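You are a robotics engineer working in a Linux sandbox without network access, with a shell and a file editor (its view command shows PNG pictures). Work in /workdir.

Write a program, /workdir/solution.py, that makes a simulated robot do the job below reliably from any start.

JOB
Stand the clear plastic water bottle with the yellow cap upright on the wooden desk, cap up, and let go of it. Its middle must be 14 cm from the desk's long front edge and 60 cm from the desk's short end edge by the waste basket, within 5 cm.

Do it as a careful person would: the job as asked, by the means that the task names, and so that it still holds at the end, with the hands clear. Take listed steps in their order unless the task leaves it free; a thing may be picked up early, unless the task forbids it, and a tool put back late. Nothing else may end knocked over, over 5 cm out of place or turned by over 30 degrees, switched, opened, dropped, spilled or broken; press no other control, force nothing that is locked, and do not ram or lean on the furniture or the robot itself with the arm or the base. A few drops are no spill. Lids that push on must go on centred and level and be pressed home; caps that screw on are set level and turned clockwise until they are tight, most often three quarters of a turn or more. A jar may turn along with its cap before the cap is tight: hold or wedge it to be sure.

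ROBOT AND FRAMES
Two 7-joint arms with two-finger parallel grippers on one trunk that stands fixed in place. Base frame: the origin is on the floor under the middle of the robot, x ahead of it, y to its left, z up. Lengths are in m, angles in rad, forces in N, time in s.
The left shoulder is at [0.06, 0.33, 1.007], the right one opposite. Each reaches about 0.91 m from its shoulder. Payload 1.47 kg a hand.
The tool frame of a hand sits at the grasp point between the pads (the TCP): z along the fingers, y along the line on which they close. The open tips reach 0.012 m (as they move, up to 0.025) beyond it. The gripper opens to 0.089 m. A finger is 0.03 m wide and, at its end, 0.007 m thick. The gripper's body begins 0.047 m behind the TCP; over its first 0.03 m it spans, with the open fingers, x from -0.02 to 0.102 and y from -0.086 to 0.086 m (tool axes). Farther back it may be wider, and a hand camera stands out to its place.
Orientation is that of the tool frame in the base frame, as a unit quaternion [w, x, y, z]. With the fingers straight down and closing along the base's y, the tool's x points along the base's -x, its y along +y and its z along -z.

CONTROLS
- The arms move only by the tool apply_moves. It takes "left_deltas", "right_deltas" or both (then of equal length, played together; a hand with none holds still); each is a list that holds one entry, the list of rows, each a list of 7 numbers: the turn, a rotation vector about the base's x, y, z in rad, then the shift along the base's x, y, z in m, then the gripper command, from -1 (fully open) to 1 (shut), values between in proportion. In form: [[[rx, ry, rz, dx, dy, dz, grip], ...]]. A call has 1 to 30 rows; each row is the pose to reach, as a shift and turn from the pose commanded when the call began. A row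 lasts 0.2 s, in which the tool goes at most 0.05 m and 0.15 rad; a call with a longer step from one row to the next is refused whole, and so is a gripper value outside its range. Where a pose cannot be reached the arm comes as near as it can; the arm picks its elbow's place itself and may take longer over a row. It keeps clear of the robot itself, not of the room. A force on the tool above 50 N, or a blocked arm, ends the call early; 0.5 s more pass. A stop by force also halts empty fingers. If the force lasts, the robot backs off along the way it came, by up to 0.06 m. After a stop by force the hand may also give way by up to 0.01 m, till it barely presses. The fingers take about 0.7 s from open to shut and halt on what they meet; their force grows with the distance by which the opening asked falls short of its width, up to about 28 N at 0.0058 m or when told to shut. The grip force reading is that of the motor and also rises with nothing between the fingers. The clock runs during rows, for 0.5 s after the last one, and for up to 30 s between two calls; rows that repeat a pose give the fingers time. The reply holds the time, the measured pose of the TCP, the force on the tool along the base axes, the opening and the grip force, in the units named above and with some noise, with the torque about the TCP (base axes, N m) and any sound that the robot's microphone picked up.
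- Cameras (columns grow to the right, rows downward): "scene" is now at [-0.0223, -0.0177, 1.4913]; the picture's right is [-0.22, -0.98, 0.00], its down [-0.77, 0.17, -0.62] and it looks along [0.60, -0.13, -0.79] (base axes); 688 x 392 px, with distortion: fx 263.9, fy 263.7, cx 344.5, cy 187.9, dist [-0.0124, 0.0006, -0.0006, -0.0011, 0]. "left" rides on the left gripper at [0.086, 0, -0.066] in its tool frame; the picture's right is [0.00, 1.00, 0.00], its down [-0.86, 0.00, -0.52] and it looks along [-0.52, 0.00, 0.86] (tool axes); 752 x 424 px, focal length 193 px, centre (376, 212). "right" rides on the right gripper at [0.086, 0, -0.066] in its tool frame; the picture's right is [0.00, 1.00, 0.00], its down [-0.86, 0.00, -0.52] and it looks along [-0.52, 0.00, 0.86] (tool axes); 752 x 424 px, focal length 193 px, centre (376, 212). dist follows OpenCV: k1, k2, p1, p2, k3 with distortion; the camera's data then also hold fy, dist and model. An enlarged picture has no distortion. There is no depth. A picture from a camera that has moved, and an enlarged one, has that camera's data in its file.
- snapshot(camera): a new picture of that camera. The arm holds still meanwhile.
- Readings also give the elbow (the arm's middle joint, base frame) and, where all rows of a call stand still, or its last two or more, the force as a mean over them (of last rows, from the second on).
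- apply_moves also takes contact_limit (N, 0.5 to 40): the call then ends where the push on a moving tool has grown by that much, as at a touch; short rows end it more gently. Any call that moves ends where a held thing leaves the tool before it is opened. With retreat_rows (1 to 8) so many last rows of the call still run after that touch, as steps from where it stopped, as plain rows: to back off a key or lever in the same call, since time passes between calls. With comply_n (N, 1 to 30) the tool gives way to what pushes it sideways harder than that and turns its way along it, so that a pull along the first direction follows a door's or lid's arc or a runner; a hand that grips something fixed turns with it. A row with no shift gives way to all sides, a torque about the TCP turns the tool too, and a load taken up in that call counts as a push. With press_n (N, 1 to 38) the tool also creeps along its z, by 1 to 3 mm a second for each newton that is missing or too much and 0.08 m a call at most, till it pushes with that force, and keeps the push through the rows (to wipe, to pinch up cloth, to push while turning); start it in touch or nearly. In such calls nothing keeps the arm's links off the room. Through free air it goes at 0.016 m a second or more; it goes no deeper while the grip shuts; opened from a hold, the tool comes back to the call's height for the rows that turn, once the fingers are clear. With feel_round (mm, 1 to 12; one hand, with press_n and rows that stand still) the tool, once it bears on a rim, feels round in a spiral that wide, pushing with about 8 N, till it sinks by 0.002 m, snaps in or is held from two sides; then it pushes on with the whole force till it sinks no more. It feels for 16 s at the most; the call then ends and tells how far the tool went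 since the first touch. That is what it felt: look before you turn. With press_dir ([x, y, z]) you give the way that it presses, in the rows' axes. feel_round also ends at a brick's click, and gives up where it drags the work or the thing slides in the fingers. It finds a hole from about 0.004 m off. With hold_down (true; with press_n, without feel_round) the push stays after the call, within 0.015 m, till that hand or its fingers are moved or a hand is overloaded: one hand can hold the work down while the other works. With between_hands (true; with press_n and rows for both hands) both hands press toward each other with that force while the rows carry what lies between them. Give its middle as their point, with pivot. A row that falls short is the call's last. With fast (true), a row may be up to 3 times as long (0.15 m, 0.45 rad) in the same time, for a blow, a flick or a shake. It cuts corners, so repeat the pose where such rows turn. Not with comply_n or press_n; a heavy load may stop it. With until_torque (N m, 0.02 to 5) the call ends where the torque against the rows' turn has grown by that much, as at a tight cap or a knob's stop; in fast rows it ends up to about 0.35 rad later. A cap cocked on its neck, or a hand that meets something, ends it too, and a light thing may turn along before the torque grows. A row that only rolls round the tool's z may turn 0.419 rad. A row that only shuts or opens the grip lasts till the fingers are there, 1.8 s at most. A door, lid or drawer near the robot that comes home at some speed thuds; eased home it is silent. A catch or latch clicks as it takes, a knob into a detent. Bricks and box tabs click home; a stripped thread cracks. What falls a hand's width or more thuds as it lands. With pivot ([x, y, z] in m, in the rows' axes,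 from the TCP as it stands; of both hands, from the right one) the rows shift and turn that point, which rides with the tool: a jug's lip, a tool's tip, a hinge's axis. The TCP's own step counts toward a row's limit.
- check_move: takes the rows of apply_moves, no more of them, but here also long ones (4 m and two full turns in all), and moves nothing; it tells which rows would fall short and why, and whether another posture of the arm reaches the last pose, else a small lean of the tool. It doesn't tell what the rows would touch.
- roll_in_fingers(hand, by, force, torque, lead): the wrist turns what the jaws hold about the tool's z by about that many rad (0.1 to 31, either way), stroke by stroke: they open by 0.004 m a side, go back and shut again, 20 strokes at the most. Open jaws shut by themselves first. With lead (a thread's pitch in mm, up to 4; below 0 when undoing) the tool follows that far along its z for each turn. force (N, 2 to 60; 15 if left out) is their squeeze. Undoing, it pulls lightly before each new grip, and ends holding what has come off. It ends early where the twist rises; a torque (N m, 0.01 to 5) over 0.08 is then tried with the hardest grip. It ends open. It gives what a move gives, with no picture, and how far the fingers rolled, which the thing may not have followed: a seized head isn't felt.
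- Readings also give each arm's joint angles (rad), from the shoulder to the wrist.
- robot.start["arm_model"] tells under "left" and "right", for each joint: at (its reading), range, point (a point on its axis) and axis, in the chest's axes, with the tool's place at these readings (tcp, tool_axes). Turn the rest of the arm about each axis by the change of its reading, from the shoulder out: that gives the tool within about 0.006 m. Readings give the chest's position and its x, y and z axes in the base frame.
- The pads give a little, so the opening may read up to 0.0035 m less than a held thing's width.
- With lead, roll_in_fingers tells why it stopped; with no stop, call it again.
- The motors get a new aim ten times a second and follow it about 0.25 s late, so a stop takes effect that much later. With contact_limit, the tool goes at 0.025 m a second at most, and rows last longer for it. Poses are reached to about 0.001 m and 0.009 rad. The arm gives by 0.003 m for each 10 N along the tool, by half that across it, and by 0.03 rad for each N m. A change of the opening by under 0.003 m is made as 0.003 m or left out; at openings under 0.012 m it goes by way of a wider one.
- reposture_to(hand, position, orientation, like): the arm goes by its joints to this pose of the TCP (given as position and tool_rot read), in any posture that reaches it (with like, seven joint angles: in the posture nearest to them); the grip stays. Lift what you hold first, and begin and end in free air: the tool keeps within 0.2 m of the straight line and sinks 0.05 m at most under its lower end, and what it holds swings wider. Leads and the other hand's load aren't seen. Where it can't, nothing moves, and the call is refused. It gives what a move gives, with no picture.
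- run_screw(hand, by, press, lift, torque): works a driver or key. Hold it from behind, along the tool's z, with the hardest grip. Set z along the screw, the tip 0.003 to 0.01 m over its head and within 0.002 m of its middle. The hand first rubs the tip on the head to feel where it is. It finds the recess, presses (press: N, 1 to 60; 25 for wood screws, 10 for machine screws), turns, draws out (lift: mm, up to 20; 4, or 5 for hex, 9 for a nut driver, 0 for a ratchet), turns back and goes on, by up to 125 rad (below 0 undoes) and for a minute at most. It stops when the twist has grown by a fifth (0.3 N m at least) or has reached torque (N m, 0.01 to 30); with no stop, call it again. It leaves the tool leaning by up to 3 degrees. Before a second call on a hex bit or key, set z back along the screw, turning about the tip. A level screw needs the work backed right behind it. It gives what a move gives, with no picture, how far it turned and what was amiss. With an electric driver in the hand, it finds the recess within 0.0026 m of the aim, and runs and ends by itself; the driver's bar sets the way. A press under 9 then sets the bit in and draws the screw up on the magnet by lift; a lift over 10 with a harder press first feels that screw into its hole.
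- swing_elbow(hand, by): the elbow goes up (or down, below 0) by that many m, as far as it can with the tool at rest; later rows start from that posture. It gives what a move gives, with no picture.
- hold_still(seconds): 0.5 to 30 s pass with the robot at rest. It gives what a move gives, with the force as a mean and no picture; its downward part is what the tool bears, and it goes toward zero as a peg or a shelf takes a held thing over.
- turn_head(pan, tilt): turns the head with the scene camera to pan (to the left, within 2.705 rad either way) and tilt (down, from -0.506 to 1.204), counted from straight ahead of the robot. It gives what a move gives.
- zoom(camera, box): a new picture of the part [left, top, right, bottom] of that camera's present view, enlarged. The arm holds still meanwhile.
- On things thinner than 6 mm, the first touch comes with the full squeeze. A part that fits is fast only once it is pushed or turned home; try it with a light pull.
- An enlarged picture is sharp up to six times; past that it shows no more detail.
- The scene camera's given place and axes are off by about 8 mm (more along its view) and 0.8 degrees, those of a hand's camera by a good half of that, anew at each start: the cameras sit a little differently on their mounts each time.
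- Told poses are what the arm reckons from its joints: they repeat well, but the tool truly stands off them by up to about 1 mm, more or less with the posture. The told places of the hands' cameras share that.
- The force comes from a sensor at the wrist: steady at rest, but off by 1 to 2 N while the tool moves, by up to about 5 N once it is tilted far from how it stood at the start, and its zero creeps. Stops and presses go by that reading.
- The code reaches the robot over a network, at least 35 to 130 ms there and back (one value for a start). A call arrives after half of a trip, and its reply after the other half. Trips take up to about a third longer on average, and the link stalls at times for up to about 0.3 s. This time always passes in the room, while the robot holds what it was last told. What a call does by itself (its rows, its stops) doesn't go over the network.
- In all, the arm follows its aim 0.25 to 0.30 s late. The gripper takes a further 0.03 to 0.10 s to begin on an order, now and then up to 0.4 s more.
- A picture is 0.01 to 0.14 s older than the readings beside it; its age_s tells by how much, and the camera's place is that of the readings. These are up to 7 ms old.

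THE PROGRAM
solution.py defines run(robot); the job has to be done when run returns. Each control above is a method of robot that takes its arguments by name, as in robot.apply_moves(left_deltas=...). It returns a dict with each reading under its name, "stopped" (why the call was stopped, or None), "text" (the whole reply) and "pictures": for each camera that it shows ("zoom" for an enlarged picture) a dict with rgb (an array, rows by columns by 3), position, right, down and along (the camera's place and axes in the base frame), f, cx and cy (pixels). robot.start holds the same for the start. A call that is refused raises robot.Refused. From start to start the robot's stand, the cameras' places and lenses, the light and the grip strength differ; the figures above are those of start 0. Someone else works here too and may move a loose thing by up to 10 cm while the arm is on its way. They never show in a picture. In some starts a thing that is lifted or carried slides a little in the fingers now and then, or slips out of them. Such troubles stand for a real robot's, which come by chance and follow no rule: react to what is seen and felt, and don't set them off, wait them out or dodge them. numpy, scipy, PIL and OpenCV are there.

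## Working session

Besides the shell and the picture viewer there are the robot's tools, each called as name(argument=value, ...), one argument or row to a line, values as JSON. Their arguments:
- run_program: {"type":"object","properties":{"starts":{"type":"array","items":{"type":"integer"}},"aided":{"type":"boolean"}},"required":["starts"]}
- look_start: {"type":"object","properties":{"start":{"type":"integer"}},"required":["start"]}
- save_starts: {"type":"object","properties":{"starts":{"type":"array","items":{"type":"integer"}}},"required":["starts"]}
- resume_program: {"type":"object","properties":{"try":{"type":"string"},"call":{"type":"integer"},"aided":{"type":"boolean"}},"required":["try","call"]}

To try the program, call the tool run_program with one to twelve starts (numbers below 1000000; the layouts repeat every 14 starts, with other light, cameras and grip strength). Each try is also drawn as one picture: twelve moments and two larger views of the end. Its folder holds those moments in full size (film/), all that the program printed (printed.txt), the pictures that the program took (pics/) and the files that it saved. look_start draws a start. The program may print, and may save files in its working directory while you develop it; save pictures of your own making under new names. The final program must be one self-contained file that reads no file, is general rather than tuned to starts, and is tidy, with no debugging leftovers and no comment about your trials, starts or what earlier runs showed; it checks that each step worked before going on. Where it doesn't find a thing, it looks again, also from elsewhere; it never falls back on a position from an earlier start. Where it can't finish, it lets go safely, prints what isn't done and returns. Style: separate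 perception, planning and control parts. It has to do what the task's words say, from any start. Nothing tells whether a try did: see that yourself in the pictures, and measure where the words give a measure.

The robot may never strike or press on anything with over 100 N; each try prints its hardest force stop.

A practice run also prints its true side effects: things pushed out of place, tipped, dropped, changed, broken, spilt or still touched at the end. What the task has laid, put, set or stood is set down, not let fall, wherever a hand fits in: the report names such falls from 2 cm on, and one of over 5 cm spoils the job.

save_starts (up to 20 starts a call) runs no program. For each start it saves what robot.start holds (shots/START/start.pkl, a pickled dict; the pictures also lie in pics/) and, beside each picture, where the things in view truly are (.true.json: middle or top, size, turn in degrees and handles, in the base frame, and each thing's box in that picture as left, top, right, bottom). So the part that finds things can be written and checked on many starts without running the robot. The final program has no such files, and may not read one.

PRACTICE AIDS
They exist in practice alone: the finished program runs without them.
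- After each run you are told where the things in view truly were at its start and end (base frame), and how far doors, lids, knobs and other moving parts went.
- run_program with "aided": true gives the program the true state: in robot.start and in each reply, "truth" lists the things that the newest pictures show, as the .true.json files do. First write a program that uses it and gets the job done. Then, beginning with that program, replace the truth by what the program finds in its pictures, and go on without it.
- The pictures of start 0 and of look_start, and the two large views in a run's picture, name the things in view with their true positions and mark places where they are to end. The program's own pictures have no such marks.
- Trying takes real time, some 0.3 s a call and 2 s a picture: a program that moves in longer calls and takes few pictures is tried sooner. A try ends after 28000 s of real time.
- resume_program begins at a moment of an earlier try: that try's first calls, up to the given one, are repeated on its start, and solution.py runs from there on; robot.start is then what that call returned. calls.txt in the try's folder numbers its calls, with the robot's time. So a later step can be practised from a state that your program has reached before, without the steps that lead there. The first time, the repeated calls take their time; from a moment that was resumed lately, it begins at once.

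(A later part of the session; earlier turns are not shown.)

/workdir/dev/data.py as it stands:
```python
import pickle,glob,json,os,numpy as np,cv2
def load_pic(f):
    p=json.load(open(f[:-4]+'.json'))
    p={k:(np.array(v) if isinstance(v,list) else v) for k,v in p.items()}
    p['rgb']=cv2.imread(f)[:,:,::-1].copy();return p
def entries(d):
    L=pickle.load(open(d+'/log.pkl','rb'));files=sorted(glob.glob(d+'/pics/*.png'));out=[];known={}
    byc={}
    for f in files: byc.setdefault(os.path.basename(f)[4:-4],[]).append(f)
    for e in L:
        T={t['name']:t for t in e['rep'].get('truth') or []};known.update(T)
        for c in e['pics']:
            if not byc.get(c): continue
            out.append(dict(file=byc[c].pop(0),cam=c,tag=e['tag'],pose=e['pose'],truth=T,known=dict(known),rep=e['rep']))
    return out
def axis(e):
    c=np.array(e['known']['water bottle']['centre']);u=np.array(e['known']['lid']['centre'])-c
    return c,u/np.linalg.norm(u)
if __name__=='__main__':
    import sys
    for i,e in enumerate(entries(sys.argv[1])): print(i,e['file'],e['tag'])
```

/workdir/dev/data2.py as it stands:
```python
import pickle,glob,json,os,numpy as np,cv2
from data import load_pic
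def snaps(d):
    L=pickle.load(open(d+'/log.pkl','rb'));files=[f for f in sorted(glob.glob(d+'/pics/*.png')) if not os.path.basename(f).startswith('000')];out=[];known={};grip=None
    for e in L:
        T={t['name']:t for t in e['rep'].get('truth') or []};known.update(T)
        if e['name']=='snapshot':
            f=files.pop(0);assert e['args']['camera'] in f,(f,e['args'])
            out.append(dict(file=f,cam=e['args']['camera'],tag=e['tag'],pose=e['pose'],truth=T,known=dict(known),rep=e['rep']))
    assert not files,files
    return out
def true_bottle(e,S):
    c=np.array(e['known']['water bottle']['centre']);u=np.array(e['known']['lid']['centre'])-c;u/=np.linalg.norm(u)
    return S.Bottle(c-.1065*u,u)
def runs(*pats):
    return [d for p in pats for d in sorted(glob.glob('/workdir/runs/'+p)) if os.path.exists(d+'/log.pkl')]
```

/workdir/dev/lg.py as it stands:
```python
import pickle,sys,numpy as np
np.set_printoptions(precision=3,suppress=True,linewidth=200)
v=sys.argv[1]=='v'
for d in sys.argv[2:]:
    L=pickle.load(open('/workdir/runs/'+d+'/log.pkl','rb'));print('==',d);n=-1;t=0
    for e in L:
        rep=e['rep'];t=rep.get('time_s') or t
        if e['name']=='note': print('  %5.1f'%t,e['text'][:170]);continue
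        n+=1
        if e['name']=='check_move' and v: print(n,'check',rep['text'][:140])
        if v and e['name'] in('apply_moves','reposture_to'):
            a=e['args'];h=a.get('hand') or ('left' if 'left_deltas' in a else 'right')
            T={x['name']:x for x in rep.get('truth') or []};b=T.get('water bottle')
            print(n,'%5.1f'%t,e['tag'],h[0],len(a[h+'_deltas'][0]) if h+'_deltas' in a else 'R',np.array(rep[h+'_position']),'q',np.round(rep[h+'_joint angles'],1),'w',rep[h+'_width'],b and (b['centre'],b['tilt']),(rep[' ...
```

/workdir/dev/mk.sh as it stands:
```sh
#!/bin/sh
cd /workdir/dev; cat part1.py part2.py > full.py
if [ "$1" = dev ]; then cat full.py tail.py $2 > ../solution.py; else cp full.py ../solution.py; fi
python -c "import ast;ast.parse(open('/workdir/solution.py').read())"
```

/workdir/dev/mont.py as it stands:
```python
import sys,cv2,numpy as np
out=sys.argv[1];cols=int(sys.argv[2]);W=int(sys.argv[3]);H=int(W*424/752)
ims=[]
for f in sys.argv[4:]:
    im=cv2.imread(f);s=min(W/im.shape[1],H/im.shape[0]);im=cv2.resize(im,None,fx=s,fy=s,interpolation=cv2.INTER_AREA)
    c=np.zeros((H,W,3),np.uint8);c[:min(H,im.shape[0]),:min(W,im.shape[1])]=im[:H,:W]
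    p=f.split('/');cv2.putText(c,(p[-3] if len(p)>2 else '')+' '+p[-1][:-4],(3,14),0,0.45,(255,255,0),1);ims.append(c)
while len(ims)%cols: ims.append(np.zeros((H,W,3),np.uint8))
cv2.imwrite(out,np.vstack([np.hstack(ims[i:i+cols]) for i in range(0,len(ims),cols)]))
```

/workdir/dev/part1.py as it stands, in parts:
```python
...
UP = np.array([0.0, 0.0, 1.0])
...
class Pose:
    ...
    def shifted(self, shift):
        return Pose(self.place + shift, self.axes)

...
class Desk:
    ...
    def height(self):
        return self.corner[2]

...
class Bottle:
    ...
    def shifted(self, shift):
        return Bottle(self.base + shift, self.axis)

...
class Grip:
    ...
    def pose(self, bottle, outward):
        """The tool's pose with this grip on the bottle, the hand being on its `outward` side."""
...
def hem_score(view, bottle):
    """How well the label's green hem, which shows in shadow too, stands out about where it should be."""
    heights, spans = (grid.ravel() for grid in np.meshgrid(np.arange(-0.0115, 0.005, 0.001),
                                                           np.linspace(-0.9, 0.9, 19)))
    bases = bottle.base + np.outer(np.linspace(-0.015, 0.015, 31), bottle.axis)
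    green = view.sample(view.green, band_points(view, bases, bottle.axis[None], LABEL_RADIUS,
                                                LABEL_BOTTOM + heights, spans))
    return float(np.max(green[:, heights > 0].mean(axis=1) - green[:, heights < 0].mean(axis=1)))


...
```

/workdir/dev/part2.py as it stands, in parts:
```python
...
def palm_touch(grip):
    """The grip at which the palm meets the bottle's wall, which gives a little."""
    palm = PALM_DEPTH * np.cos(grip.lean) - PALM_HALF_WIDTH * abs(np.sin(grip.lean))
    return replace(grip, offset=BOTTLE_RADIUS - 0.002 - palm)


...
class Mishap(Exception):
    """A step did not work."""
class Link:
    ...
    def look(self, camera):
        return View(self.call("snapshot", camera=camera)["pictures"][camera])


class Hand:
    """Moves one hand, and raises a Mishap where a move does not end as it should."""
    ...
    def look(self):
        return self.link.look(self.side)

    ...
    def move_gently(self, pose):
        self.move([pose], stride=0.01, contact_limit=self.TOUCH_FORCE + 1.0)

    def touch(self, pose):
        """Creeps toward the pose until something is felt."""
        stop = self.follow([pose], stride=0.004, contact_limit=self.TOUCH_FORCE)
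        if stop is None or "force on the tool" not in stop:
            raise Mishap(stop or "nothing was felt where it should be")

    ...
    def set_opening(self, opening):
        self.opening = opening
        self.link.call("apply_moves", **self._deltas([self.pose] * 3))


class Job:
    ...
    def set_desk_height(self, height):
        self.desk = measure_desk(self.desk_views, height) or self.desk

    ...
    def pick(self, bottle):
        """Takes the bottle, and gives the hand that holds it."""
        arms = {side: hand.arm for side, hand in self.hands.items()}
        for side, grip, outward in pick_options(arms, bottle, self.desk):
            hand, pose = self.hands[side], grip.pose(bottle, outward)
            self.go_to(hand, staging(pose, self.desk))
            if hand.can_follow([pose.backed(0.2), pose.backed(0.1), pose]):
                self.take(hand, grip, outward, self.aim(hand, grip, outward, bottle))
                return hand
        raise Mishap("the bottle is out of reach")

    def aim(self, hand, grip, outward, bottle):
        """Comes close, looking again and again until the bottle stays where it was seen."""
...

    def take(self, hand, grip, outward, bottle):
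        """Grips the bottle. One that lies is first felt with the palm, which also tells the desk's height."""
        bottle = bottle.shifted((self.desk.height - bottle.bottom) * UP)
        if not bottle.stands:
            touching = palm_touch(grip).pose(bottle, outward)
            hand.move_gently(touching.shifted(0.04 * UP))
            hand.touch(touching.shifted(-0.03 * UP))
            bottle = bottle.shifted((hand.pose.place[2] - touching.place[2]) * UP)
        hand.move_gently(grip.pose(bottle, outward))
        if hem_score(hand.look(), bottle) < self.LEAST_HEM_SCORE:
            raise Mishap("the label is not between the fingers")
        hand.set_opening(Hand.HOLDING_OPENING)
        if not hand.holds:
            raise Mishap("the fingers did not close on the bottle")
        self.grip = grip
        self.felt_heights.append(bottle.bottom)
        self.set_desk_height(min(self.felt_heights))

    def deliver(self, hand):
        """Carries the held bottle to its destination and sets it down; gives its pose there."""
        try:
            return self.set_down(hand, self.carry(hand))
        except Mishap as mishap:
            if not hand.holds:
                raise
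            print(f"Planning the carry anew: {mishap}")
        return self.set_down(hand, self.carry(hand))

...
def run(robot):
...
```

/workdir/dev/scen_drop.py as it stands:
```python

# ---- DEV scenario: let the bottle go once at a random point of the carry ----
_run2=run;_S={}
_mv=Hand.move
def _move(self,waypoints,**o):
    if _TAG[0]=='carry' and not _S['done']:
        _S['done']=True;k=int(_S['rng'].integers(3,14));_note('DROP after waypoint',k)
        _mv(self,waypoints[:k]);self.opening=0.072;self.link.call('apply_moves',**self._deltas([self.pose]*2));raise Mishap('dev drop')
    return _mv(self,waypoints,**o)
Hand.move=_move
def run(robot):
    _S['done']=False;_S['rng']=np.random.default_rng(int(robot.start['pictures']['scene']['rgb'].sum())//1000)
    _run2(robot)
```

run_program(
  starts=[34,35,36,38,39,40],
  aided=true,
)

```text
start 34: the program ran to its end; ended at 188 s after 114 calls; force stops 0; side effects: water was dropped, not set down; water bottle was let fall 13 cm into its place; picture: runs/011_start34/film.png
truly, at the start (base frame, m): water bottle middle [0.631, 0.106, 0.782], turned -180.0 degrees; side desk front top [0.64, -0.13, 0.75], turned -90.0 degrees; lid middle [0.631, 0.209, 0.782], turned -180.0 degrees; screen cleaning pad middle [0.64, -0.027, 0.764], turned 0.0 degrees
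truly, at the end (base frame, m): water bottle middle [0.712, 0.121, 0.781], turned 91.0 degrees; side desk front top [0.64, -0.13, 0.75], turned -90.0 degrees; lid middle [0.815, 0.123, 0.78], turned 91.0 degrees; screen cleaning pad middle [0.64, -0.027, 0.764], turned 0.0 degrees; cassette middle [0.82, 0.12, 0.755], turned -86.0 degrees; mug middle [0.825, 0.27, 0.797], turned 50.0 degrees; cassette middle [0.805, -0.01, 0.755], turned -96.0 degrees; tape play key middle [0.922, 0.12, 0.795], slid to -0.0 (shut 0.0, open 0.004); tape stop key middle [0.922, 0.076, 0.795], slid to -0.0 (shut 0.0, open 0.004); percussion shaker middle [0.815, -0.115, 0.805], turned -90.0 degrees; tape rewind key middle [0.922, 0.164, 0.795], slid to -0.0 (shut 0.0, open 0.004); rechargeable battery middle [0.9, 0.0, 0.761], turned 0.0 degrees; rechargeable battery middle [0.9, -0.032, 0.761], turned 0.0 degrees; battery tray middle [0.9, -0.03, 0.758], turned -90.0 degrees; rechargeable battery middle [0.9, -0.061, 0.761], turned 0.0 degrees; cassette lid middle [0.991, 0.12, 0.803], turned to -0.0 degrees (shut 0.0, open 100.0)
truly, parts that move: tape stop key slides from 0 (shut) to 4 (open) mm: -0 at the start, -0 to -0 on the way, -0 at the end; tape play key slides from 0 (shut) to 4 (open) mm: -0 at the start, -0 to -0 on the way, -0 at the end; tape rewind key slides from 0 (shut) to 4 (open) mm: -0 at the start, -0 to -0 on the way, -0 at the end; cassette lid turns from 0 (shut) to 100 (open) degrees: -0 at the start, -0 to -0 on the way, -0 at the end; top grey drawer unit drawer slides from 0 (shut) to 455 (open) mm: 0 at the start, 0 to 0 on the way, 0 at the end
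Looking for the bottle anew: dev drop
Looking for the bottle anew: the label is not between the fingers
Looking for the bottle anew: the label is not between the fingers
Looking for the bottle anew: the label is not between the fingers
Looking for the bottle anew: the label is not between the fingers
Looking for the bottle anew: the label is not between the fingers
Looking for the bottle anew: the label is not between the fingers
Looking for the bottle anew: the label is not between the fingers
Not done: the bottle does not stand in its place, because 8 attempts failed.

start 35: the program ran to its end; ended at 208 s after 123 calls; force stops 0; side effects: water was dropped, not set down; water bottle was let fall 11 cm into its place; picture: runs/011_start35/film.png
truly, at the start (base frame, m): water bottle middle [0.681, 0.106, 0.782], turned -180.0 degrees; side desk front top [0.69, -0.13, 0.75], turned -90.0 degrees; screen cleaning pad middle [0.69, -0.027, 0.764], turned 0.0 degrees
truly, at the end (base frame, m): water bottle middle [0.722, 0.101, 0.781], turned -71.0 degrees; side desk front top [0.69, -0.13, 0.75], turned -90.0 degrees; screen cleaning pad middle [0.69, -0.027, 0.764], turned 0.0 degrees; lid middle [0.821, 0.133, 0.78], turned -71.0 degrees; cassette middle [0.855, -0.01, 0.755], turned -96.0 degrees; cassette middle [0.87, 0.12, 0.755], turned -86.0 degrees; percussion shaker middle [0.865, -0.115, 0.805], turned -90.0 degrees; mug middle [0.875, 0.27, 0.797], turned 50.0 degrees; tape stop key middle [0.972, 0.076, 0.795], slid to -0.0 (shut 0.0, open 0.004); tape play key middle [0.972, 0.12, 0.795], slid to -0.0 (shut 0.0, open 0.004); tape rewind key middle [0.972, 0.164, 0.795], slid to -0.0 (shut 0.0, open 0.004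); rechargeable battery middle [0.95, 0.0, 0.761], turned 0.0 degrees; rechargeable battery middle [0.95, -0.032, 0.761], turned 0.0 degrees; battery tray middle [0.95, -0.03, 0.758], turned -90.0 degrees; touch stylus middle [0.84, -0.251, 0.754], turned -85.0 degrees; rechargeable battery middle [0.95, -0.061, 0.761], turned 0.0 degrees
truly, parts that move: tape stop key slides from 0 (shut) to 4 (open) mm: -0 at the start, -0 to -0 on the way, -0 at the end; tape play key slides from 0 (shut) to 4 (open) mm: -0 at the start, -0 to -0 on the way, -0 at the end; tape rewind key slides from 0 (shut) to 4 (open) mm: -0 at the start, -0 to -0 on the way, -0 at the end; cassette lid turns from 0 (shut) to 100 (open) degrees: -0 at the start, -0 to -0 on the way, -0 at the end; top grey drawer unit drawer slides from 0 (shut) to 455 (open) mm: 0 at the start, 0 to 0 on the way, 0 at the end
Looking for the bottle anew: dev drop
Looking for the bottle anew: the label is not between the fingers
Looking for the bottle anew: the label is not between the fingers
Looking for the bottle anew: the label is not between the fingers
Looking for the bottle anew: the label is not between the fingers
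Looking for the bottle anew: the label is not between the fingers
Looking for the bottle anew: the label is not between the fingers
Looking for the bottle anew: the label is not between the fingers
Not done: the bottle does not stand in its place, because 8 attempts failed.

start 36: the program ran to its end; ended at 252 s after 118 calls; force stops 0; side effects: screen pad was pushed out of place; water was dropped, not set down; water bottle was let fall 7 cm into its place; picture: runs/011_start36/film.png
truly, at the start (base frame, m): water bottle middle [0.681, 0.156, 0.782], turned -180.0 degrees; side desk front top [0.69, -0.08, 0.75], turned -90.0 degrees; lid middle [0.681, 0.259, 0.782], turned -180.0 degrees; screen cleaning pad middle [0.69, 0.023, 0.764], turned 0.0 degrees; mug middle [0.875, 0.32, 0.797], turned 50.0 degrees; cassette middle [0.87, 0.17, 0.755], turned -86.0 degrees; cassette middle [0.855, 0.04, 0.755], turned -96.0 degrees; tape rewind key middle [0.972, 0.214, 0.795], slid to -0.0 (shut 0.0, open 0.004); tape play key middle [0.972, 0.17, 0.795], slid to -0.0 (shut 0.0, open 0.004); percussion shaker middle [0.865, -0.065, 0.805], turned -90.0 degrees; tape stop key middle [0.972, 0.126, 0.795], slid to -0.0 (shut 0.0, open 0.004); rechargeable battery middle [0.95, 0.05, 0.761], turned 0.0 degrees
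truly, at the end (base frame, m): water bottle middle [0.691, -0.019, 0.856], turned 104.0 degrees; side desk front top [0.69, -0.08, 0.75], turned -90.0 degrees; lid middle [0.691, -0.019, 0.96], turned 104.0 degrees; screen cleaning pad middle [0.69, 0.144, 0.764], turned -10.0 degrees; mug middle [0.875, 0.32, 0.797], turned 50.0 degrees; cassette middle [0.87, 0.17, 0.755], turned -86.0 degrees; touch stylus middle [0.84, -0.201, 0.754], turned -85.0 degrees
truly, parts that move: tape rewind key slides from 0 (shut) to 4 (open) mm: -0 at the start, -0 to -0 on the way, -0 at the end; tape play key slides from 0 (shut) to 4 (open) mm: -0 at the start, -0 to -0 on the way, -0 at the end; tape stop key slides from 0 (shut) to 4 (open) mm: -0 at the start, -0 to -0 on the way, -0 at the end; cassette lid turns from 0 (shut) to 100 (open) degrees: -0 at the start, -0 to -0 on the way, -0 at the end; top grey drawer unit drawer slides from 0 (shut) to 455 (open) mm: 0 at the start, 0 to 0 on the way, 0 at the end
Looking for the bottle anew: dev drop
Looking for the bottle anew: the label is not between the fingers
Looking for the bottle anew: the label is not between the fingers
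Looking for the bottle anew: the label is not between the fingers
Looking for the bottle anew: the label is not between the fingers
Looking for the bottle anew: the label is not between the fingers
Looking for the bottle anew: the label is not between the fingers
Looking for the bottle anew: the label is not between the fingers
Not done: the bottle does not stand in its place, because 8 attempts failed.

start 38: the program ran to its end; ended at 193 s after 112 calls; force stops 0; side effects: water was dropped, not set down; picture: runs/011_start38/film.png
truly, at the start (base frame, m): water bottle middle [0.681, 0.106, 0.782], turned -180.0 degrees; side desk front top [0.69, -0.13, 0.75], turned -90.0 degrees; lid middle [0.681, 0.209, 0.782], turned -180.0 degrees; screen cleaning pad middle [0.69, -0.027, 0.764], turned 0.0 degrees
truly, at the end (base frame, m): water bottle middle [0.786, -0.216, 0.781], turned 30.0 degrees; side desk front top [0.69, -0.13, 0.75], turned -90.0 degrees; lid middle [0.837, -0.305, 0.78], turned 30.0 degrees; percussion shaker middle [0.865, -0.115, 0.805], turned -90.0 degrees; touch stylus middle [0.84, -0.251, 0.754], turned -85.0 degrees; screen cleaning pad middle [0.69, -0.027, 0.764], turned 0.0 degrees; mug middle [0.875, 0.27, 0.797], turned 50.0 degrees; red patch lead middle [0.938, -0.387, 0.769]; cassette middle [0.855, -0.01, 0.755], turned -96.0 degrees; rechargeable battery middle [0.95, -0.061, 0.761], turned 0.0 degrees; dusting brush middle [1.02, -0.239, 0.756], turned -87.0 degrees; rechargeable battery middle [0.95, -0.032, 0.761], turned 0.0 degrees; yellow patch lead middle [0.93, -0.464, 0.769]; battery tray middle [0.95, -0.03, 0.758], turned -90.0 degrees; disc tray middle [1.154, -0.243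, 0.947], slid to 0.0 (shut 0.0, open 0.138); rechargeable battery middle [0.95, 0.0, 0.761], turned 0.0 degrees
truly, parts that move: tape stop key slides from 0 (shut) to 4 (open) mm: -0 at the start, -0 to -0 on the way, -0 at the end; tape play key slides from 0 (shut) to 4 (open) mm: -0 at the start, -0 to -0 on the way, -0 at the end; tape rewind key slides from 0 (shut) to 4 (open) mm: -0 at the start, -0 to -0 on the way, -0 at the end; cassette lid turns from 0 (shut) to 100 (open) degrees: -0 at the start, -0 to -0 on the way, -0 at the end; top grey drawer unit drawer slides from 0 (shut) to 455 (open) mm: 0 at the start, 0 to 0 on the way, 0 at the end; disc tray slides from 0 (shut) to 138 (open) mm: 0 at the start, 0 to 0 on the way, 0 at the end; second bay spring contact slides from 0 (shut) to 3 (open) mm: -0 at the start, -0 to -0 on the way, -0 at the end; first bay spring contact slides from 0 (shut) to 3 (open) mm: -0 at the start, -0 to -0 on the way, -0 at the end
Looking for the bottle anew: dev drop
Looking for the bottle anew: the label is not between the fingers
Looking for the bottle anew: the label is not between the fingers
Looking for the bottle anew: the label is not between the fingers
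Looking for the bottle anew: the label is not between the fingers
Looking for the bottle anew: the label is not between the fingers
Looking for the bottle anew: the label is not between the fingers
Looking for the bottle anew: the label is not between the fingers
Not done: the bottle does not stand in its place, because 8 attempts failed.

start 39: the program ran to its end; ended at 191 s after 116 calls; force stops 0; side effects: water was dropped, not set down; picture: runs/011_start39/film.png
truly, at the start (base frame, m): water bottle middle [0.681, 0.156, 0.782], turned -180.0 degrees; side desk front top [0.69, -0.08, 0.75], turned -90.0 degrees; lid middle [0.681, 0.259, 0.782], turned -180.0 degrees; screen cleaning pad middle [0.69, 0.023, 0.764], turned 0.0 degrees; mug middle [0.875, 0.32, 0.797], turned 50.0 degrees; cassette middle [0.87, 0.17, 0.755], turned -86.0 degrees
truly, at the end (base frame, m): water bottle middle [0.758, 0.212, 0.781], turned 91.0 degrees; side desk front top [0.69, -0.08, 0.75], turned -90.0 degrees; lid middle [0.861, 0.213, 0.78], turned 91.0 degrees; mug middle [0.875, 0.32, 0.797], turned 50.0 degrees; screen cleaning pad middle [0.69, 0.023, 0.764], turned 0.0 degrees; cassette middle [0.87, 0.17, 0.755], turned -86.0 degrees; cassette middle [0.855, 0.04, 0.755], turned -96.0 degrees; tape rewind key middle [0.972, 0.214, 0.795], slid to -0.0 (shut 0.0, open 0.004); tape play key middle [0.972, 0.17, 0.795], slid to -0.0 (shut 0.0, open 0.004); tape stop key middle [0.972, 0.126, 0.795], slid to -0.0 (shut 0.0, open 0.004); percussion shaker middle [0.865, -0.065, 0.805], turned -90.0 degrees; rechargeable battery middle [0.95, 0.05, 0.761], turned 0.0 degrees; cassette lid middle [1.041, 0.17, 0.803], turned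 to -0.0 degrees (shut 0.0, open 100.0); rechargeable battery middle [0.95, 0.018, 0.761], turned 0.0 degrees; battery tray middle [0.95, 0.02, 0.758], turned -90.0 degrees; touch stylus middle [0.84, -0.201, 0.754], turned -85.0 degrees
truly, parts that move: tape stop key slides from 0 (shut) to 4 (open) mm: -0 at the start, -0 to -0 on the way, -0 at the end; tape play key slides from 0 (shut) to 4 (open) mm: -0 at the start, -0 to -0 on the way, -0 at the end; tape rewind key slides from 0 (shut) to 4 (open) mm: -0 at the start, -0 to -0 on the way, -0 at the end; cassette lid turns from 0 (shut) to 100 (open) degrees: -0 at the start, -0 to -0 on the way, -0 at the end; top grey drawer unit drawer slides from 0 (shut) to 455 (open) mm: 0 at the start, 0 to 0 on the way, 0 at the end
Looking for the bottle anew: dev drop
Looking for the bottle anew: the label is not between the fingers
Looking for the bottle anew: the label is not between the fingers
Looking for the bottle anew: the label is not between the fingers
Looking for the bottle anew: the label is not between the fingers
Looking for the bottle anew: the label is not between the fingers
Looking for the bottle anew: the label is not between the fingers
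Looking for the bottle anew: the label is not between the fingers
Not done: the bottle does not stand in its place, because 8 attempts failed.

start 40: the program ran to its end; ended at 87 s after 47 calls; force stops 0; side effects: none; picture: runs/011_start40/film.png
truly, at the start (base frame, m): water bottle middle [0.681, 0.106, 0.782], turned -180.0 degrees; side desk front top [0.69, -0.13, 0.75], turned -90.0 degrees; lid middle [0.681, 0.209, 0.782], turned -180.0 degrees; mug middle [0.875, 0.27, 0.797], turned 50.0 degrees; screen cleaning pad middle [0.69, -0.027, 0.764], turned 0.0 degrees; cassette middle [0.87, 0.12, 0.755], turned -86.0 degrees; tape rewind key middle [0.972, 0.164, 0.795], slid to -0.0 (shut 0.0, open 0.004); cassette middle [0.855, -0.01, 0.755], turned -96.0 degrees
truly, at the end (base frame, m): water bottle middle [0.686, -0.148, 0.856], turned 122.0 degrees; side desk front top [0.69, -0.13, 0.75], turned -90.0 degrees; lid middle [0.686, -0.148, 0.96], turned 122.0 degrees; screen cleaning pad middle [0.69, -0.027, 0.764], turned 0.0 degrees; percussion shaker middle [0.865, -0.115, 0.805], turned -90.0 degrees; cassette middle [0.855, -0.01, 0.755], turned -96.0 degrees; touch stylus middle [0.84, -0.251, 0.754], turned -85.0 degrees
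truly, parts that move: tape rewind key slides from 0 (shut) to 4 (open) mm: -0 at the start, -0 to -0 on the way, -0 at the end; tape stop key slides from 0 (shut) to 4 (open) mm: -0 at the start, -0 to -0 on the way, -0 at the end; tape play key slides from 0 (shut) to 4 (open) mm: -0 at the start, -0 to -0 on the way, -0 at the end; cassette lid turns from 0 (shut) to 100 (open) degrees: -0 at the start, -0 to -0 on the way, -0 at the end; top grey drawer unit drawer slides from 0 (shut) to 455 (open) mm: 0 at the start, 0 to 0 on the way, 0 at the end; first bay spring contact slides from 0 (shut) to 3 (open) mm: -0 at the start, -0 to -0 on the way, -0 at the end
Looking for the bottle anew: dev drop
Done: the bottle stands 0.137 m from the front edge and 0.600 m from the end.
```

```bash
cd /workdir/dev; for s in 34 35 36 38 39 40; do python lg.py n 011_start$s | sed -n '/DROP/,$p' | grep "hem\|aim \[\|DROP\|take [lr]" | head -4| cut -c1-120; done; python - <<'EOF'
from data2 import *
import subprocess
F=[[e['file'] for e in snaps('../runs/011_start%d'%s) if e['tag']=='take'][1] for s in (34,35,36,38,39,40)]
subprocess.run(['python','mont.py','../pics/v.png','3','500']+F,check=True);print('ok')
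EOF
```

```text
   29.8 DROP after waypoint 6
   51.9 aim [0.716 0.118 0.772] [0.999 0.033 0.   ] err ([4, -4, -9], 1)
   60.4   hem 0.00
   72.6 aim [0.716 0.119 0.772] [1.    0.027 0.   ] err ([4, -4, -9], 1)
   41.0 DROP after waypoint 5
   61.3 aim [0.721 0.1   0.779] [0.937 0.349 0.   ] err ([-2, -2, -2], 3)
   70.7   hem 0.00
   85.5 aim [0.716 0.1   0.787] [0.945 0.326 0.   ] err ([-8, -2, 6], 1)
   29.1 DROP after waypoint 11
   58.2 aim [ 0.688 -0.015  0.853] [0. 0. 1.] err ([-3, 4, -5], 0)
   64.4   hem 0.25
   87.5 aim [ 0.692 -0.015  0.855] [0. 0. 1.] err ([1, 4, -3], 0)
   28.4 DROP after waypoint 12
   55.3 aim [ 0.785 -0.218  0.781] [ 0.49  -0.872  0.   ] err ([-2, 0, 0], 1)
   64.4   hem 0.00
   76.0 aim [ 0.785 -0.217  0.781] [ 0.49  -0.872  0.   ] err ([-2, 0, 0], 1)
   33.7 DROP after waypoint 6
   54.2 aim [0.757 0.207 0.773] [1.    0.022 0.   ] err ([-2, -5, -8], 1)
   62.7   hem 0.00
   74.2 aim [0.756 0.207 0.775] [1.    0.026 0.   ] err ([-2, -5, -6], 1)
   35.1 DROP after waypoint 3
   52.6 aim [0.686 0.121 0.791] [0.524 0.852 0.   ] err ([-6, -2, 10], 1)
   63.1   hem 0.88
   64.8 take left 30 1 [-0.254  0.086  1.   ] err ([-2, -3, 2], 1)
ok
```

View /workdir/pics/v.png

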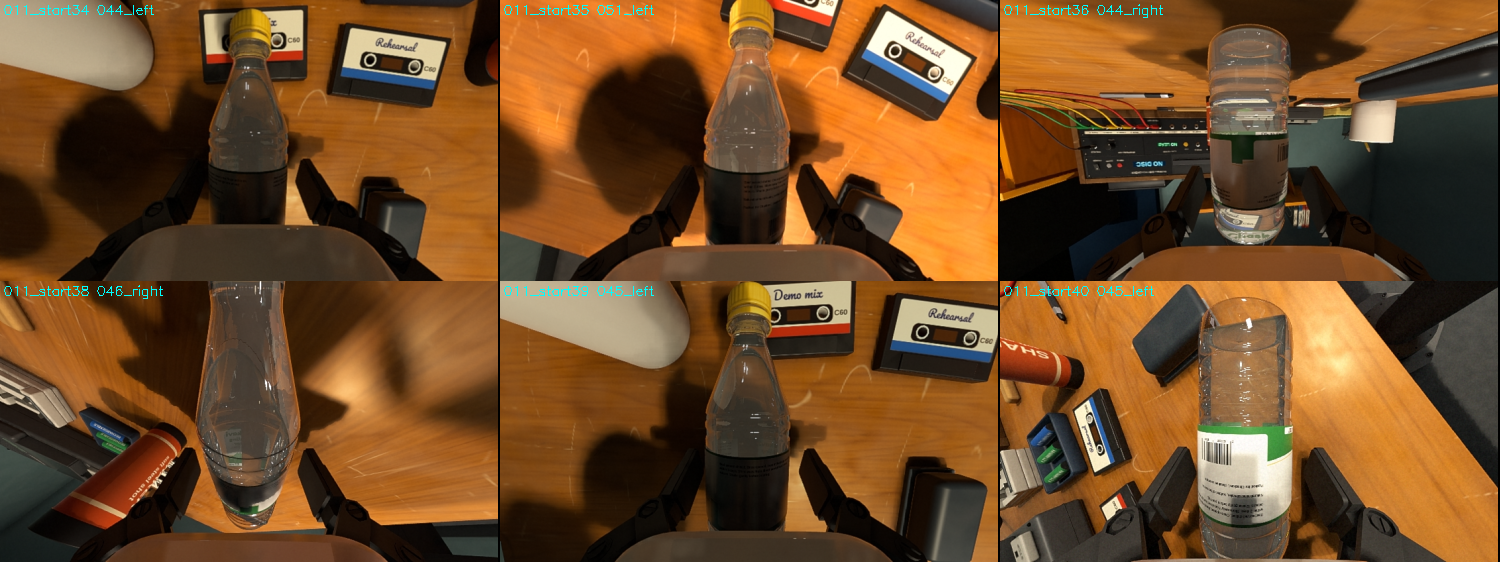

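```bash
cd /workdir/dev; python - <<'EOF'
def rep(s,a,b):
    assert s.count(a)==1,(s.count(a),a);return s.replace(a,b)
s=open('part2.py').read()
s=rep(s,'self.take(hand, grip, outward, self.aim(hand, grip, outward, bottle))','self.take(hand, grip, outward, bottle)')
a=s.index('    def take(');b=s.index('    def deliver(')
s=s[:a]+'''    def reach_round(self, hand, grip, outward, bottle):
        """Brings the open fingers round the bottle, and gives its pose.

        One that lies is first felt with the palm, which also tells the desk's height.
        """
        bottle = self.aim(hand, grip, outward, bottle)
        bottle = bottle.shifted((self.desk.height - bottle.bottom) * UP)
        if not bottle.stands:
            touching = palm_touch(grip).pose(bottle, outward)
            hand.move_gently(touching.shifted(0.04 * UP))
            hand.touch(touching.shifted(-0.03 * UP))
            bottle = bottle.shifted((hand.pose.place[2] - touching.place[2]) * UP)
        hand.move_gently(grip.pose(bottle, outward))
        return bottle

    def take(self, hand, grip, outward, bottle):
        bottle = self.reach_round(hand, grip, outward, bottle)
        if hem_score(hand.look(), bottle) < self.LEAST_HEM_SCORE:
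            # Either the hand hides the label or the bottle has been moved; a look from farther off tells.
            bottle = self.reach_round(hand, grip, outward, bottle)
        hand.set_opening(Hand.HOLDING_OPENING)
        if not hand.holds:
            raise Mishap("the fingers did not close on the bottle")
        self.grip = grip
        self.felt_heights.append(bottle.bottom)
        self.set_desk_height(min(self.felt_heights))

'''+s[b:]
open('part2.py','w').write(s)
s=open('part1.py').read()
s=rep(s,"How well the label's green hem, which shows in shadow too, stands out about where it should be.","How well the label's green hem stands out, seen from close by, about where it should be.")
open('part1.py','w').write(s)
EOF
./mk.sh dev scen_drop.py
```

```text
(no output)
```

run_program(
  starts=[34,35,36,38,39],
  aided=true,
)

```text
start 34: the program ran to its end; ended at 143 s after 89 calls; force stops 0; side effects: none; picture: runs/012_start34/film.png
truly, at the start (base frame, m): water bottle middle [0.631, 0.106, 0.782], turned -180.0 degrees; side desk front top [0.64, -0.13, 0.75], turned -90.0 degrees; lid middle [0.631, 0.209, 0.782], turned -180.0 degrees; screen cleaning pad middle [0.64, -0.027, 0.764], turned 0.0 degrees
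truly, at the end (base frame, m): water bottle middle [0.64, -0.162, 0.856], turned 105.0 degrees; side desk front top [0.64, -0.13, 0.75], turned -90.0 degrees; lid middle [0.64, -0.162, 0.96], turned 105.0 degrees; screen cleaning pad middle [0.635, -0.03, 0.764], turned 0.0 degrees; percussion shaker middle [0.815, -0.115, 0.805], turned -90.0 degrees; cassette middle [0.805, -0.01, 0.755], turned -96.0 degrees; touch stylus middle [0.79, -0.251, 0.754], turned -85.0 degrees
truly, parts that move: tape stop key slides from 0 (shut) to 4 (open) mm: -0 at the start, -0 to -0 on the way, -0 at the end; tape play key slides from 0 (shut) to 4 (open) mm: -0 at the start, -0 to -0 on the way, -0 at the end; tape rewind key slides from 0 (shut) to 4 (open) mm: -0 at the start, -0 to -0 on the way, -0 at the end; cassette lid turns from 0 (shut) to 100 (open) degrees: -0 at the start, -0 to -0 on the way, -0 at the end; top grey drawer unit drawer slides from 0 (shut) to 455 (open) mm: 0 at the start, 0 to 0 on the way, 0 at the end
Looking for the bottle anew: dev drop
Done: the bottle stands 0.141 m from the front edge and 0.596 m from the end.

start 35: the program ran to its end; ended at 227 s after 171 calls; force stops 0; side effects: none; picture: runs/012_start35/film.png
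truly, at the start (base frame, m): water bottle middle [0.681, 0.106, 0.782], turned -180.0 degrees; side desk front top [0.69, -0.13, 0.75], turned -90.0 degrees; screen cleaning pad middle [0.69, -0.027, 0.764], turned 0.0 degrees
truly, at the end (base frame, m): water bottle middle [0.697, -0.145, 0.856], turned -61.0 degrees; side desk front top [0.69, -0.13, 0.75], turned -90.0 degrees; lid middle [0.697, -0.145, 0.96], turned -61.0 degrees; screen cleaning pad middle [0.69, -0.027, 0.764], turned 0.0 degrees; percussion shaker middle [0.865, -0.115, 0.805], turned -90.0 degrees; cassette middle [0.855, -0.01, 0.755], turned -96.0 degrees; cassette middle [0.87, 0.12, 0.755], turned -86.0 degrees; touch stylus middle [0.84, -0.251, 0.754], turned -85.0 degrees; rechargeable battery middle [0.95, -0.032, 0.761], turned 0.0 degrees; rechargeable battery middle [0.95, -0.061, 0.761], turned 0.0 degrees; rechargeable battery middle [0.95, 0.0, 0.761], turned 0.0 degrees; battery tray middle [0.95, -0.03, 0.758], turned -90.0 degrees; tape stop key middle [0.972, 0.076, 0.795], slid to -0.0 (shut 0.0, open 0.004)
truly, parts that move: tape stop key slides from 0 (shut) to 4 (open) mm: -0 at the start, -0 to -0 on the way, -0 at the end; tape play key slides from 0 (shut) to 4 (open) mm: -0 at the start, -0 to -0 on the way, -0 at the end; tape rewind key slides from 0 (shut) to 4 (open) mm: -0 at the start, -0 to -0 on the way, -0 at the end; cassette lid turns from 0 (shut) to 100 (open) degrees: -0 at the start, -0 to -0 on the way, -0 at the end; top grey drawer unit drawer slides from 0 (shut) to 455 (open) mm: 0 at the start, 0 to 0 on the way, 0 at the end
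Looking for the bottle anew: dev drop
Planning the carry anew: the bottle does not stay straight in the fingers
Looking for the bottle anew: stopped in row 5 (right hand): the held thing left the tool; the commanded pose is now the measured one
Done: the bottle stands 0.141 m from the front edge and 0.604 m from the end.

start 36: the program ran to its end; ended at 113 s after 55 calls; force stops 0; side effects: screen pad was pushed out of place; picture: runs/012_start36/film.png
truly, at the start (base frame, m): water bottle middle [0.681, 0.156, 0.782], turned -180.0 degrees; side desk front top [0.69, -0.08, 0.75], turned -90.0 degrees; lid middle [0.681, 0.259, 0.782], turned -180.0 degrees; screen cleaning pad middle [0.69, 0.023, 0.764], turned 0.0 degrees; mug middle [0.875, 0.32, 0.797], turned 50.0 degrees; cassette middle [0.87, 0.17, 0.755], turned -86.0 degrees; cassette middle [0.855, 0.04, 0.755], turned -96.0 degrees; tape rewind key middle [0.972, 0.214, 0.795], slid to -0.0 (shut 0.0, open 0.004); tape play key middle [0.972, 0.17, 0.795], slid to -0.0 (shut 0.0, open 0.004); percussion shaker middle [0.865, -0.065, 0.805], turned -90.0 degrees; tape stop key middle [0.972, 0.126, 0.795], slid to -0.0 (shut 0.0, open 0.004); rechargeable battery middle [0.95, 0.05, 0.761], turned 0.0 degrees
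truly, at the end (base frame, m): water bottle middle [0.696, -0.102, 0.856], turned 103.0 degrees; side desk front top [0.69, -0.08, 0.75], turned -90.0 degrees; lid middle [0.696, -0.102, 0.96], turned 103.0 degrees; screen cleaning pad middle [0.673, 0.232, 0.764], turned -5.0 degrees; mug middle [0.875, 0.32, 0.797], turned 50.0 degrees; cassette middle [0.87, 0.17, 0.755], turned -86.0 degrees; touch stylus middle [0.84, -0.201, 0.754], turned -85.0 degrees
truly, parts that move: tape rewind key slides from 0 (shut) to 4 (open) mm: -0 at the start, -0 to -0 on the way, -0 at the end; tape play key slides from 0 (shut) to 4 (open) mm: -0 at the start, -0 to -0 on the way, -0 at the end; tape stop key slides from 0 (shut) to 4 (open) mm: -0 at the start, -0 to -0 on the way, -0 at the end; cassette lid turns from 0 (shut) to 100 (open) degrees: -0 at the start, -0 to -0 on the way, -0 at the end; top grey drawer unit drawer slides from 0 (shut) to 455 (open) mm: 0 at the start, 0 to 0 on the way, 0 at the end
Looking for the bottle anew: dev drop
Done: the bottle stands 0.142 m from the front edge and 0.591 m from the end.

start 38: the program ran to its end; ended at 163 s after 85 calls; force stops 0; side effects: stylus was pushed out of place; water was dropped, not set down; water bottle was let fall 6 cm into its place; picture: runs/012_start38/film.png
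truly, at the start (base frame, m): water bottle middle [0.681, 0.106, 0.782], turned -180.0 degrees; side desk front top [0.69, -0.13, 0.75], turned -90.0 degrees; lid middle [0.681, 0.209, 0.782], turned -180.0 degrees; screen cleaning pad middle [0.69, -0.027, 0.764], turned 0.0 degrees
truly, at the end (base frame, m): water bottle middle [0.688, -0.153, 0.856], turned -155.0 degrees; side desk front top [0.69, -0.13, 0.75], turned -90.0 degrees; lid middle [0.688, -0.153, 0.96], turned -155.0 degrees; screen cleaning pad middle [0.69, -0.027, 0.764], turned 0.0 degrees; cassette middle [0.855, -0.01, 0.755], turned -96.0 degrees; cassette middle [0.87, 0.12, 0.755], turned -86.0 degrees; percussion shaker middle [0.865, -0.115, 0.805], turned -90.0 degrees; mug middle [0.875, 0.27, 0.797], turned 50.0 degrees
truly, parts that move: tape stop key slides from 0 (shut) to 4 (open) mm: -0 at the start, -0 to -0 on the way, -0 at the end; tape play key slides from 0 (shut) to 4 (open) mm: -0 at the start, -0 to -0 on the way, -0 at the end; tape rewind key slides from 0 (shut) to 4 (open) mm: -0 at the start, -0 to -0 on the way, -0 at the end; cassette lid turns from 0 (shut) to 100 (open) degrees: -0 at the start, -0 to -0 on the way, -0 at the end; top grey drawer unit drawer slides from 0 (shut) to 455 (open) mm: 0 at the start, 0 to 0 on the way, 0 at the end; second bay spring contact slides from 0 (shut) to 3 (open) mm: -0 at the start, -0 to -0 on the way, -0 at the end; first bay spring contact slides from 0 (shut) to 3 (open) mm: -0 at the start, -0 to -0 on the way, -0 at the end; lead test button slides from 0 (shut) to 2 (open) mm: -0 at the start, -0 to -0 on the way, -0 at the end
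Looking for the bottle anew: dev drop
Done: the bottle stands 0.143 m from the front edge and 0.611 m from the end.

start 39: the program ran to its end; ended at 136 s after 87 calls; force stops 0; side effects: none; picture: runs/012_start39/film.png
truly, at the start (base frame, m): water bottle middle [0.681, 0.156, 0.782], turned -180.0 degrees; side desk front top [0.69, -0.08, 0.75], turned -90.0 degrees; lid middle [0.681, 0.259, 0.782], turned -180.0 degrees; screen cleaning pad middle [0.69, 0.023, 0.764], turned 0.0 degrees; mug middle [0.875, 0.32, 0.797], turned 50.0 degrees; cassette middle [0.87, 0.17, 0.755], turned -86.0 degrees
truly, at the end (base frame, m): water bottle middle [0.689, -0.097, 0.856], turned 21.0 degrees; side desk front top [0.69, -0.08, 0.75], turned -90.0 degrees; lid middle [0.689, -0.097, 0.96], turned 21.0 degrees; screen cleaning pad middle [0.69, 0.023, 0.764], turned 0.0 degrees; percussion shaker middle [0.865, -0.065, 0.805], turned -90.0 degrees; cassette middle [0.855, 0.04, 0.755], turned -96.0 degrees; touch stylus middle [0.84, -0.201, 0.754], turned -85.0 degrees
truly, parts that move: tape stop key slides from 0 (shut) to 4 (open) mm: -0 at the start, -0 to -0 on the way, -0 at the end; tape play key slides from 0 (shut) to 4 (open) mm: -0 at the start, -0 to -0 on the way, -0 at the end; tape rewind key slides from 0 (shut) to 4 (open) mm: -0 at the start, -0 to -0 on the way, -0 at the end; cassette lid turns from 0 (shut) to 100 (open) degrees: -0 at the start, -0 to -0 on the way, -0 at the end; top grey drawer unit drawer slides from 0 (shut) to 455 (open) mm: 0 at the start, 0 to 0 on the way, 0 at the end
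Looking for the bottle anew: dev drop
Done: the bottle stands 0.141 m from the front edge and 0.596 m from the end.
```

```bash
cd /workdir/dev; python lg.py v 012_start38 | sed -n '/DROP/,$p' | grep -v "find\| aim [lr] \| take [lr] [0-9]\|seek [lr] R\|^[0-9]* check every" | cut -c1-175 | sed 's/ q \[[^]]*\]//'; python - <<'EOF'
import pickle
L=pickle.load(open('/workdir/runs/012_start38/log.pkl','rb'));n=-1;last=None
for e in L:
    if e['name']=='note': continue
    n+=1
    for t in e['rep'].get('truth') or []:
        if 'stylus' in t['name'] and t['centre']!=last: last=t['centre'];print(n,e['tag'],last)
EOF
```

```text
   30.2 DROP after waypoint 12
20  34.5 carry l 18 [0.678 0.1   0.919] w 0.0588 ([0.682, 0.1, 0.922], 34) 
21  38.2 carry l 15 [ 0.687 -0.109  0.919] w 0.0588 ([0.688, -0.11, 0.923], 3) 
22  39.4 carry l 2 [ 0.687 -0.109  0.92 ] w 0.0716 ([0.724, -0.143, 0.857], 22) 
   39.4 carry MISHAP dev drop
23  40.8 let_go l 3 [ 0.687 -0.109  0.92 ] w 0.0888 ([0.792, -0.217, 0.781], 90) 
24  44.0 let_go l 13 [ 0.63  -0.021  1.111] w 0.0888 ([0.792, -0.217, 0.781], 90) 
   44.0 seek [ 0.81  -0.206  0.772] [ 0.78  -0.626  0.   ] err ([10, 22, -9], 143)
27  51.1 pick l R [0.619 0.297 1.047] w 0.0888 ([0.792, -0.217, 0.781], 90) 
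28  53.5 pick r R [ 0.731 -0.142  1.046] w 0.0888 ([0.792, -0.217, 0.781], 90) 
   57.8 aim [ 0.791 -0.221  0.777] [ 0.815 -0.579  0.   ] err ([-2, -3, -4], 1)
   66.7   hem 0.00
   71.8 aim [ 0.791 -0.221  0.777] [ 0.82  -0.572  0.   ] err ([-2, -4, -4], 2)
   82.3 set_desk_height corner err [-1.    -3.    -3.397] 0.0
   82.3 take right -25 -1 [0. 0. 1.] err ([0, 0, 2], 1)
47  87.6 carry r 23 [ 0.766 -0.219  0.894] w 0.0588 ([0.774, -0.204, 0.89], 90) 
48  89.8 carry r 8 [ 0.689 -0.279  0.896] w 0.0588 ([0.689, -0.262, 0.891], 90) 
   89.8 carry [ 0.689 -0.261  0.779] [-0.  1. -0.] err ([0, -1, -112], 1)
49  94.9 watch l R [0.566 0.076 0.996] w 0.0888 ([0.689, -0.262, 0.891], 90) 
   94.9   grip lean -19.0 s 0.089 off 0.018
   94.9 watch [ 0.69  -0.258  0.879] [0.001 0.995 0.099] err ([1, 3, -13], 6)
51  96.2 lower r 2 [ 0.689 -0.281  0.836] w 0.0588 ([0.689, -0.265, 0.831], 96) 
52  99.7 lower r 20 [ 0.689 -0.28   0.789] w 0.0588 ([0.689, -0.263, 0.783], 96) row 14 (right hand): the force on the tool changed by a
   99.7   grip lean -24.0 s 0.097 off 0.005
   99.7 watch [ 0.689 -0.27   0.783] [ 0.     0.996 -0.086] err ([0, -8, 0], 1)
54 101.4 lower r 1 [ 0.689 -0.279  0.814] w 0.0588 ([0.689, -0.263, 0.808], 96) 
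55 102.1 lower r 1 [ 0.689 -0.271  0.824] w 0.0588 ([0.689, -0.254, 0.82], 91) 
56 105.1 lower r 21 [ 0.689 -0.272  0.785] w 0.0588 ([0.689, -0.256, 0.781], 91) row 12 (right hand): the force on the tool changed by a
  105.1   grip lean -25.5 s 0.100 off 0.002
  105.1 watch [ 0.689 -0.264  0.783] [ 0.     1.    -0.029] err ([0, -10, 2], 1)
  105.1 lower [ 0.689 -0.264  0.783] [ 0.     1.    -0.029] err ([0, -10, 2], 1)
58 107.1 let_go r 3 [ 0.689 -0.272  0.785] w 0.0888 ([0.689, -0.256, 0.781], 90) 
59 110.5 let_go r 14 [ 0.689 -0.321  1.046] w 0.0888 ([0.689, -0.256, 0.781], 90) 
  110.5 seek [ 0.688 -0.254  0.78 ] [0.018 1.    0.   ] err ([-1, 0, -1], 1)
62 118.4 pick l R [0.619 0.297 1.047] w 0.0888 ([0.689, -0.256, 0.781], 90) 
63 123.3 pick r R [ 0.644 -0.158  1.047] w 0.0888 ([0.689, -0.256, 0.781], 90) 
  127.5 aim [ 0.687 -0.256  0.78 ] [0.007 1.    0.   ] err ([-2, -2, -2], 1)
  136.7   hem 0.44
  138.4 set_desk_height corner err [-1.    -3.    -3.397] 0.0
  138.4 take right 30 1 [-0.266 -0.032  1.   ] err ([-1, -2, 2], 0)
75 144.0 carry r 24 [ 0.685 -0.238  0.931] w 0.0608 ([0.691, -0.237, 0.935], 12) 
76 145.8 carry r 6 [ 0.686 -0.153  0.92 ] w 0.0608 ([0.691, -0.154, 0.925], 0) 
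  145.8 carry [ 0.689 -0.153  0.855] [0. 0. 1.] err ([-2, 1, -72], 0)
77 150.8 watch l R [0.566 0.076 0.997] w 0.0888 ([0.691, -0.153, 0.925], 0) 
  150.8   grip lean 31.0 s 0.107 off 0.004
  150.8 watch [ 0.69  -0.154  0.92 ] [-0.019 -0.003  1.   ] err ([-1, 0, -7], 1)
79 152.0 lower r 1 [ 0.685 -0.152  0.895] w 0.0608 ([0.69, -0.152, 0.9], 1) 
80 155.3 lower r 21 [ 0.684 -0.152  0.852] w 0.0608 ([0.689, -0.153, 0.857], 1) row 14 (right hand): the force on the tool changed by as
  155.3   grip lean 32.0 s 0.108 off 0.006
  155.3 watch [ 0.69  -0.153  0.852] [-0.02   0.002  1.   ] err ([2, 0, -6], 2)
  155.3 lower [ 0.69  -0.153  0.852] [-0.02   0.002  1.   ] err ([2, 0, -6], 2)
82 157.4 let_go r 3 [ 0.684 -0.152  0.852] w 0.0884 ([0.688, -0.153, 0.856], 0) 
83 161.3 let_go r 16 [ 0.582 -0.145  1.11 ] w 0.0884 ([0.688, -0.153, 0.856], 0) 
  161.3 seek [ 0.692 -0.164  0.851] [0. 0. 1.] err ([4, -11, -6], 0)
1 survey_desk [0.84, -0.251, 0.754]
23 let_go [0.885, -0.256, 0.754]
```

```bash
cd /workdir/dev; python lg.py n 012_start35 | sed -n '/DROP/,$p' | grep -v "find\|set_desk\|aim\|hem" | cut -c1-125 | head -60
```

```text
   38.9 DROP after waypoint 5
   44.0 carry MISHAP dev drop
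   47.6 seek [0.725 0.113 0.772] [0.905 0.426 0.   ] err ([5, -2, -9], 1)
   85.9 take left -25 -1 [0. 0. 1.] err ([0, -1, -1], 1)
   93.2 carry [0.691 0.102 0.778] [ 0.017 -1.     0.   ] err ([0, 0, -117], 1)
   93.2   grip lean -13.5 s 0.083 off 0.015
   93.2 watch [0.691 0.093 0.885] [ 0.02  -0.981  0.193] err ([-1, -10, -10], 12)
   98.9   grip lean -27.5 s 0.092 off -0.020
   98.9 watch [0.692 0.106 0.805] [ 0.014 -0.973 -0.232] err ([0, -4, 21], 3)
  103.8   grip lean -16.0 s 0.085 off 0.006
  103.8 watch [0.692 0.095 0.786] [ 0.021 -0.98   0.199] err ([0, -7, -3], 8)
  109.2   grip lean -29.5 s 0.090 off -0.025
  109.2 watch [0.692 0.102 0.808] [ 0.014 -0.972 -0.236] err ([0, -7, 25], 5)
  113.7   grip lean -17.5 s 0.083 off 0.006
  113.7 watch [0.692 0.093 0.788] [ 0.016 -0.979  0.202] err ([0, -9, -2], 8)
  115.0 lower MISHAP the bottle does not stay straight in the fingers
  119.9 carry [0.691 0.102 0.778] [ 0.017 -1.     0.   ] err ([0, -10, -116], 8)
  119.9   grip lean -2.5 s 0.085 off 0.012
  119.9 watch [0.692 0.102 0.892] [ 0.023 -0.967  0.253] err ([1, -11, -3], 7)
  124.5   grip lean -9.0 s 0.090 off -0.010
  124.5 watch [0.691 0.106 0.8  ] [ 0.014 -0.994 -0.112] err ([-1, -6, 16], 1)
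  129.7   grip lean -1.0 s 0.088 off 0.006
  129.7 watch [0.692 0.1   0.784] [ 0.02  -0.99   0.138] err ([0, -8, 2], 8)
  134.8   grip lean -1.0 s 0.093 off 0.006
  134.8 watch [0.691 0.108 0.786] [ 0.02  -1.     0.002] err ([-1, -3, 1], 8)
  134.8 lower [0.691 0.108 0.786] [ 0.02  -1.     0.002] err ([-1, -3, 1], 8)
  140.0 seek [0.691 0.116 0.776] [ 0.039 -0.999  0.   ] err ([0, 1, -5], 1)
  165.0 take right 30 1 [-0.219 -0.155  1.   ] err ([0, -5, 2], 1)
  166.7 carry MISHAP stopped in row 5 (right hand): the held thing left the tool; the commanded pose is now the measured one
  170.7 seek [0.76  0.119 0.776] [ 0.01 -1.    0.  ] err ([-5, -6, -5], 1)
  209.4 take left 8 -1 [-0.256  0.078  1.   ] err ([-2, -1, 8], 0)
  215.4 carry [ 0.696 -0.147  0.854] [0. 0. 1.] err ([-6, 9, -70], 1)
  215.4   grip lean 8.5 s 0.086 off 0.013
  215.4 watch [ 0.701 -0.157  0.927] [-0.006  0.013  1.   ] err ([0, -1, 4], 0)
  219.8   grip lean 7.0 s 0.086 off 0.013
  219.8 watch [ 0.696 -0.147  0.861] [ 0.009 -0.014  1.   ] err ([-1, -2, 3], 1)
  219.8 lower [ 0.696 -0.147  0.861] [ 0.009 -0.014  1.   ] err ([-1, -2, 3], 1)
  225.7 seek [ 0.697 -0.151  0.85 ] [0. 0. 1.] err ([0, -6, -7], 0)
```

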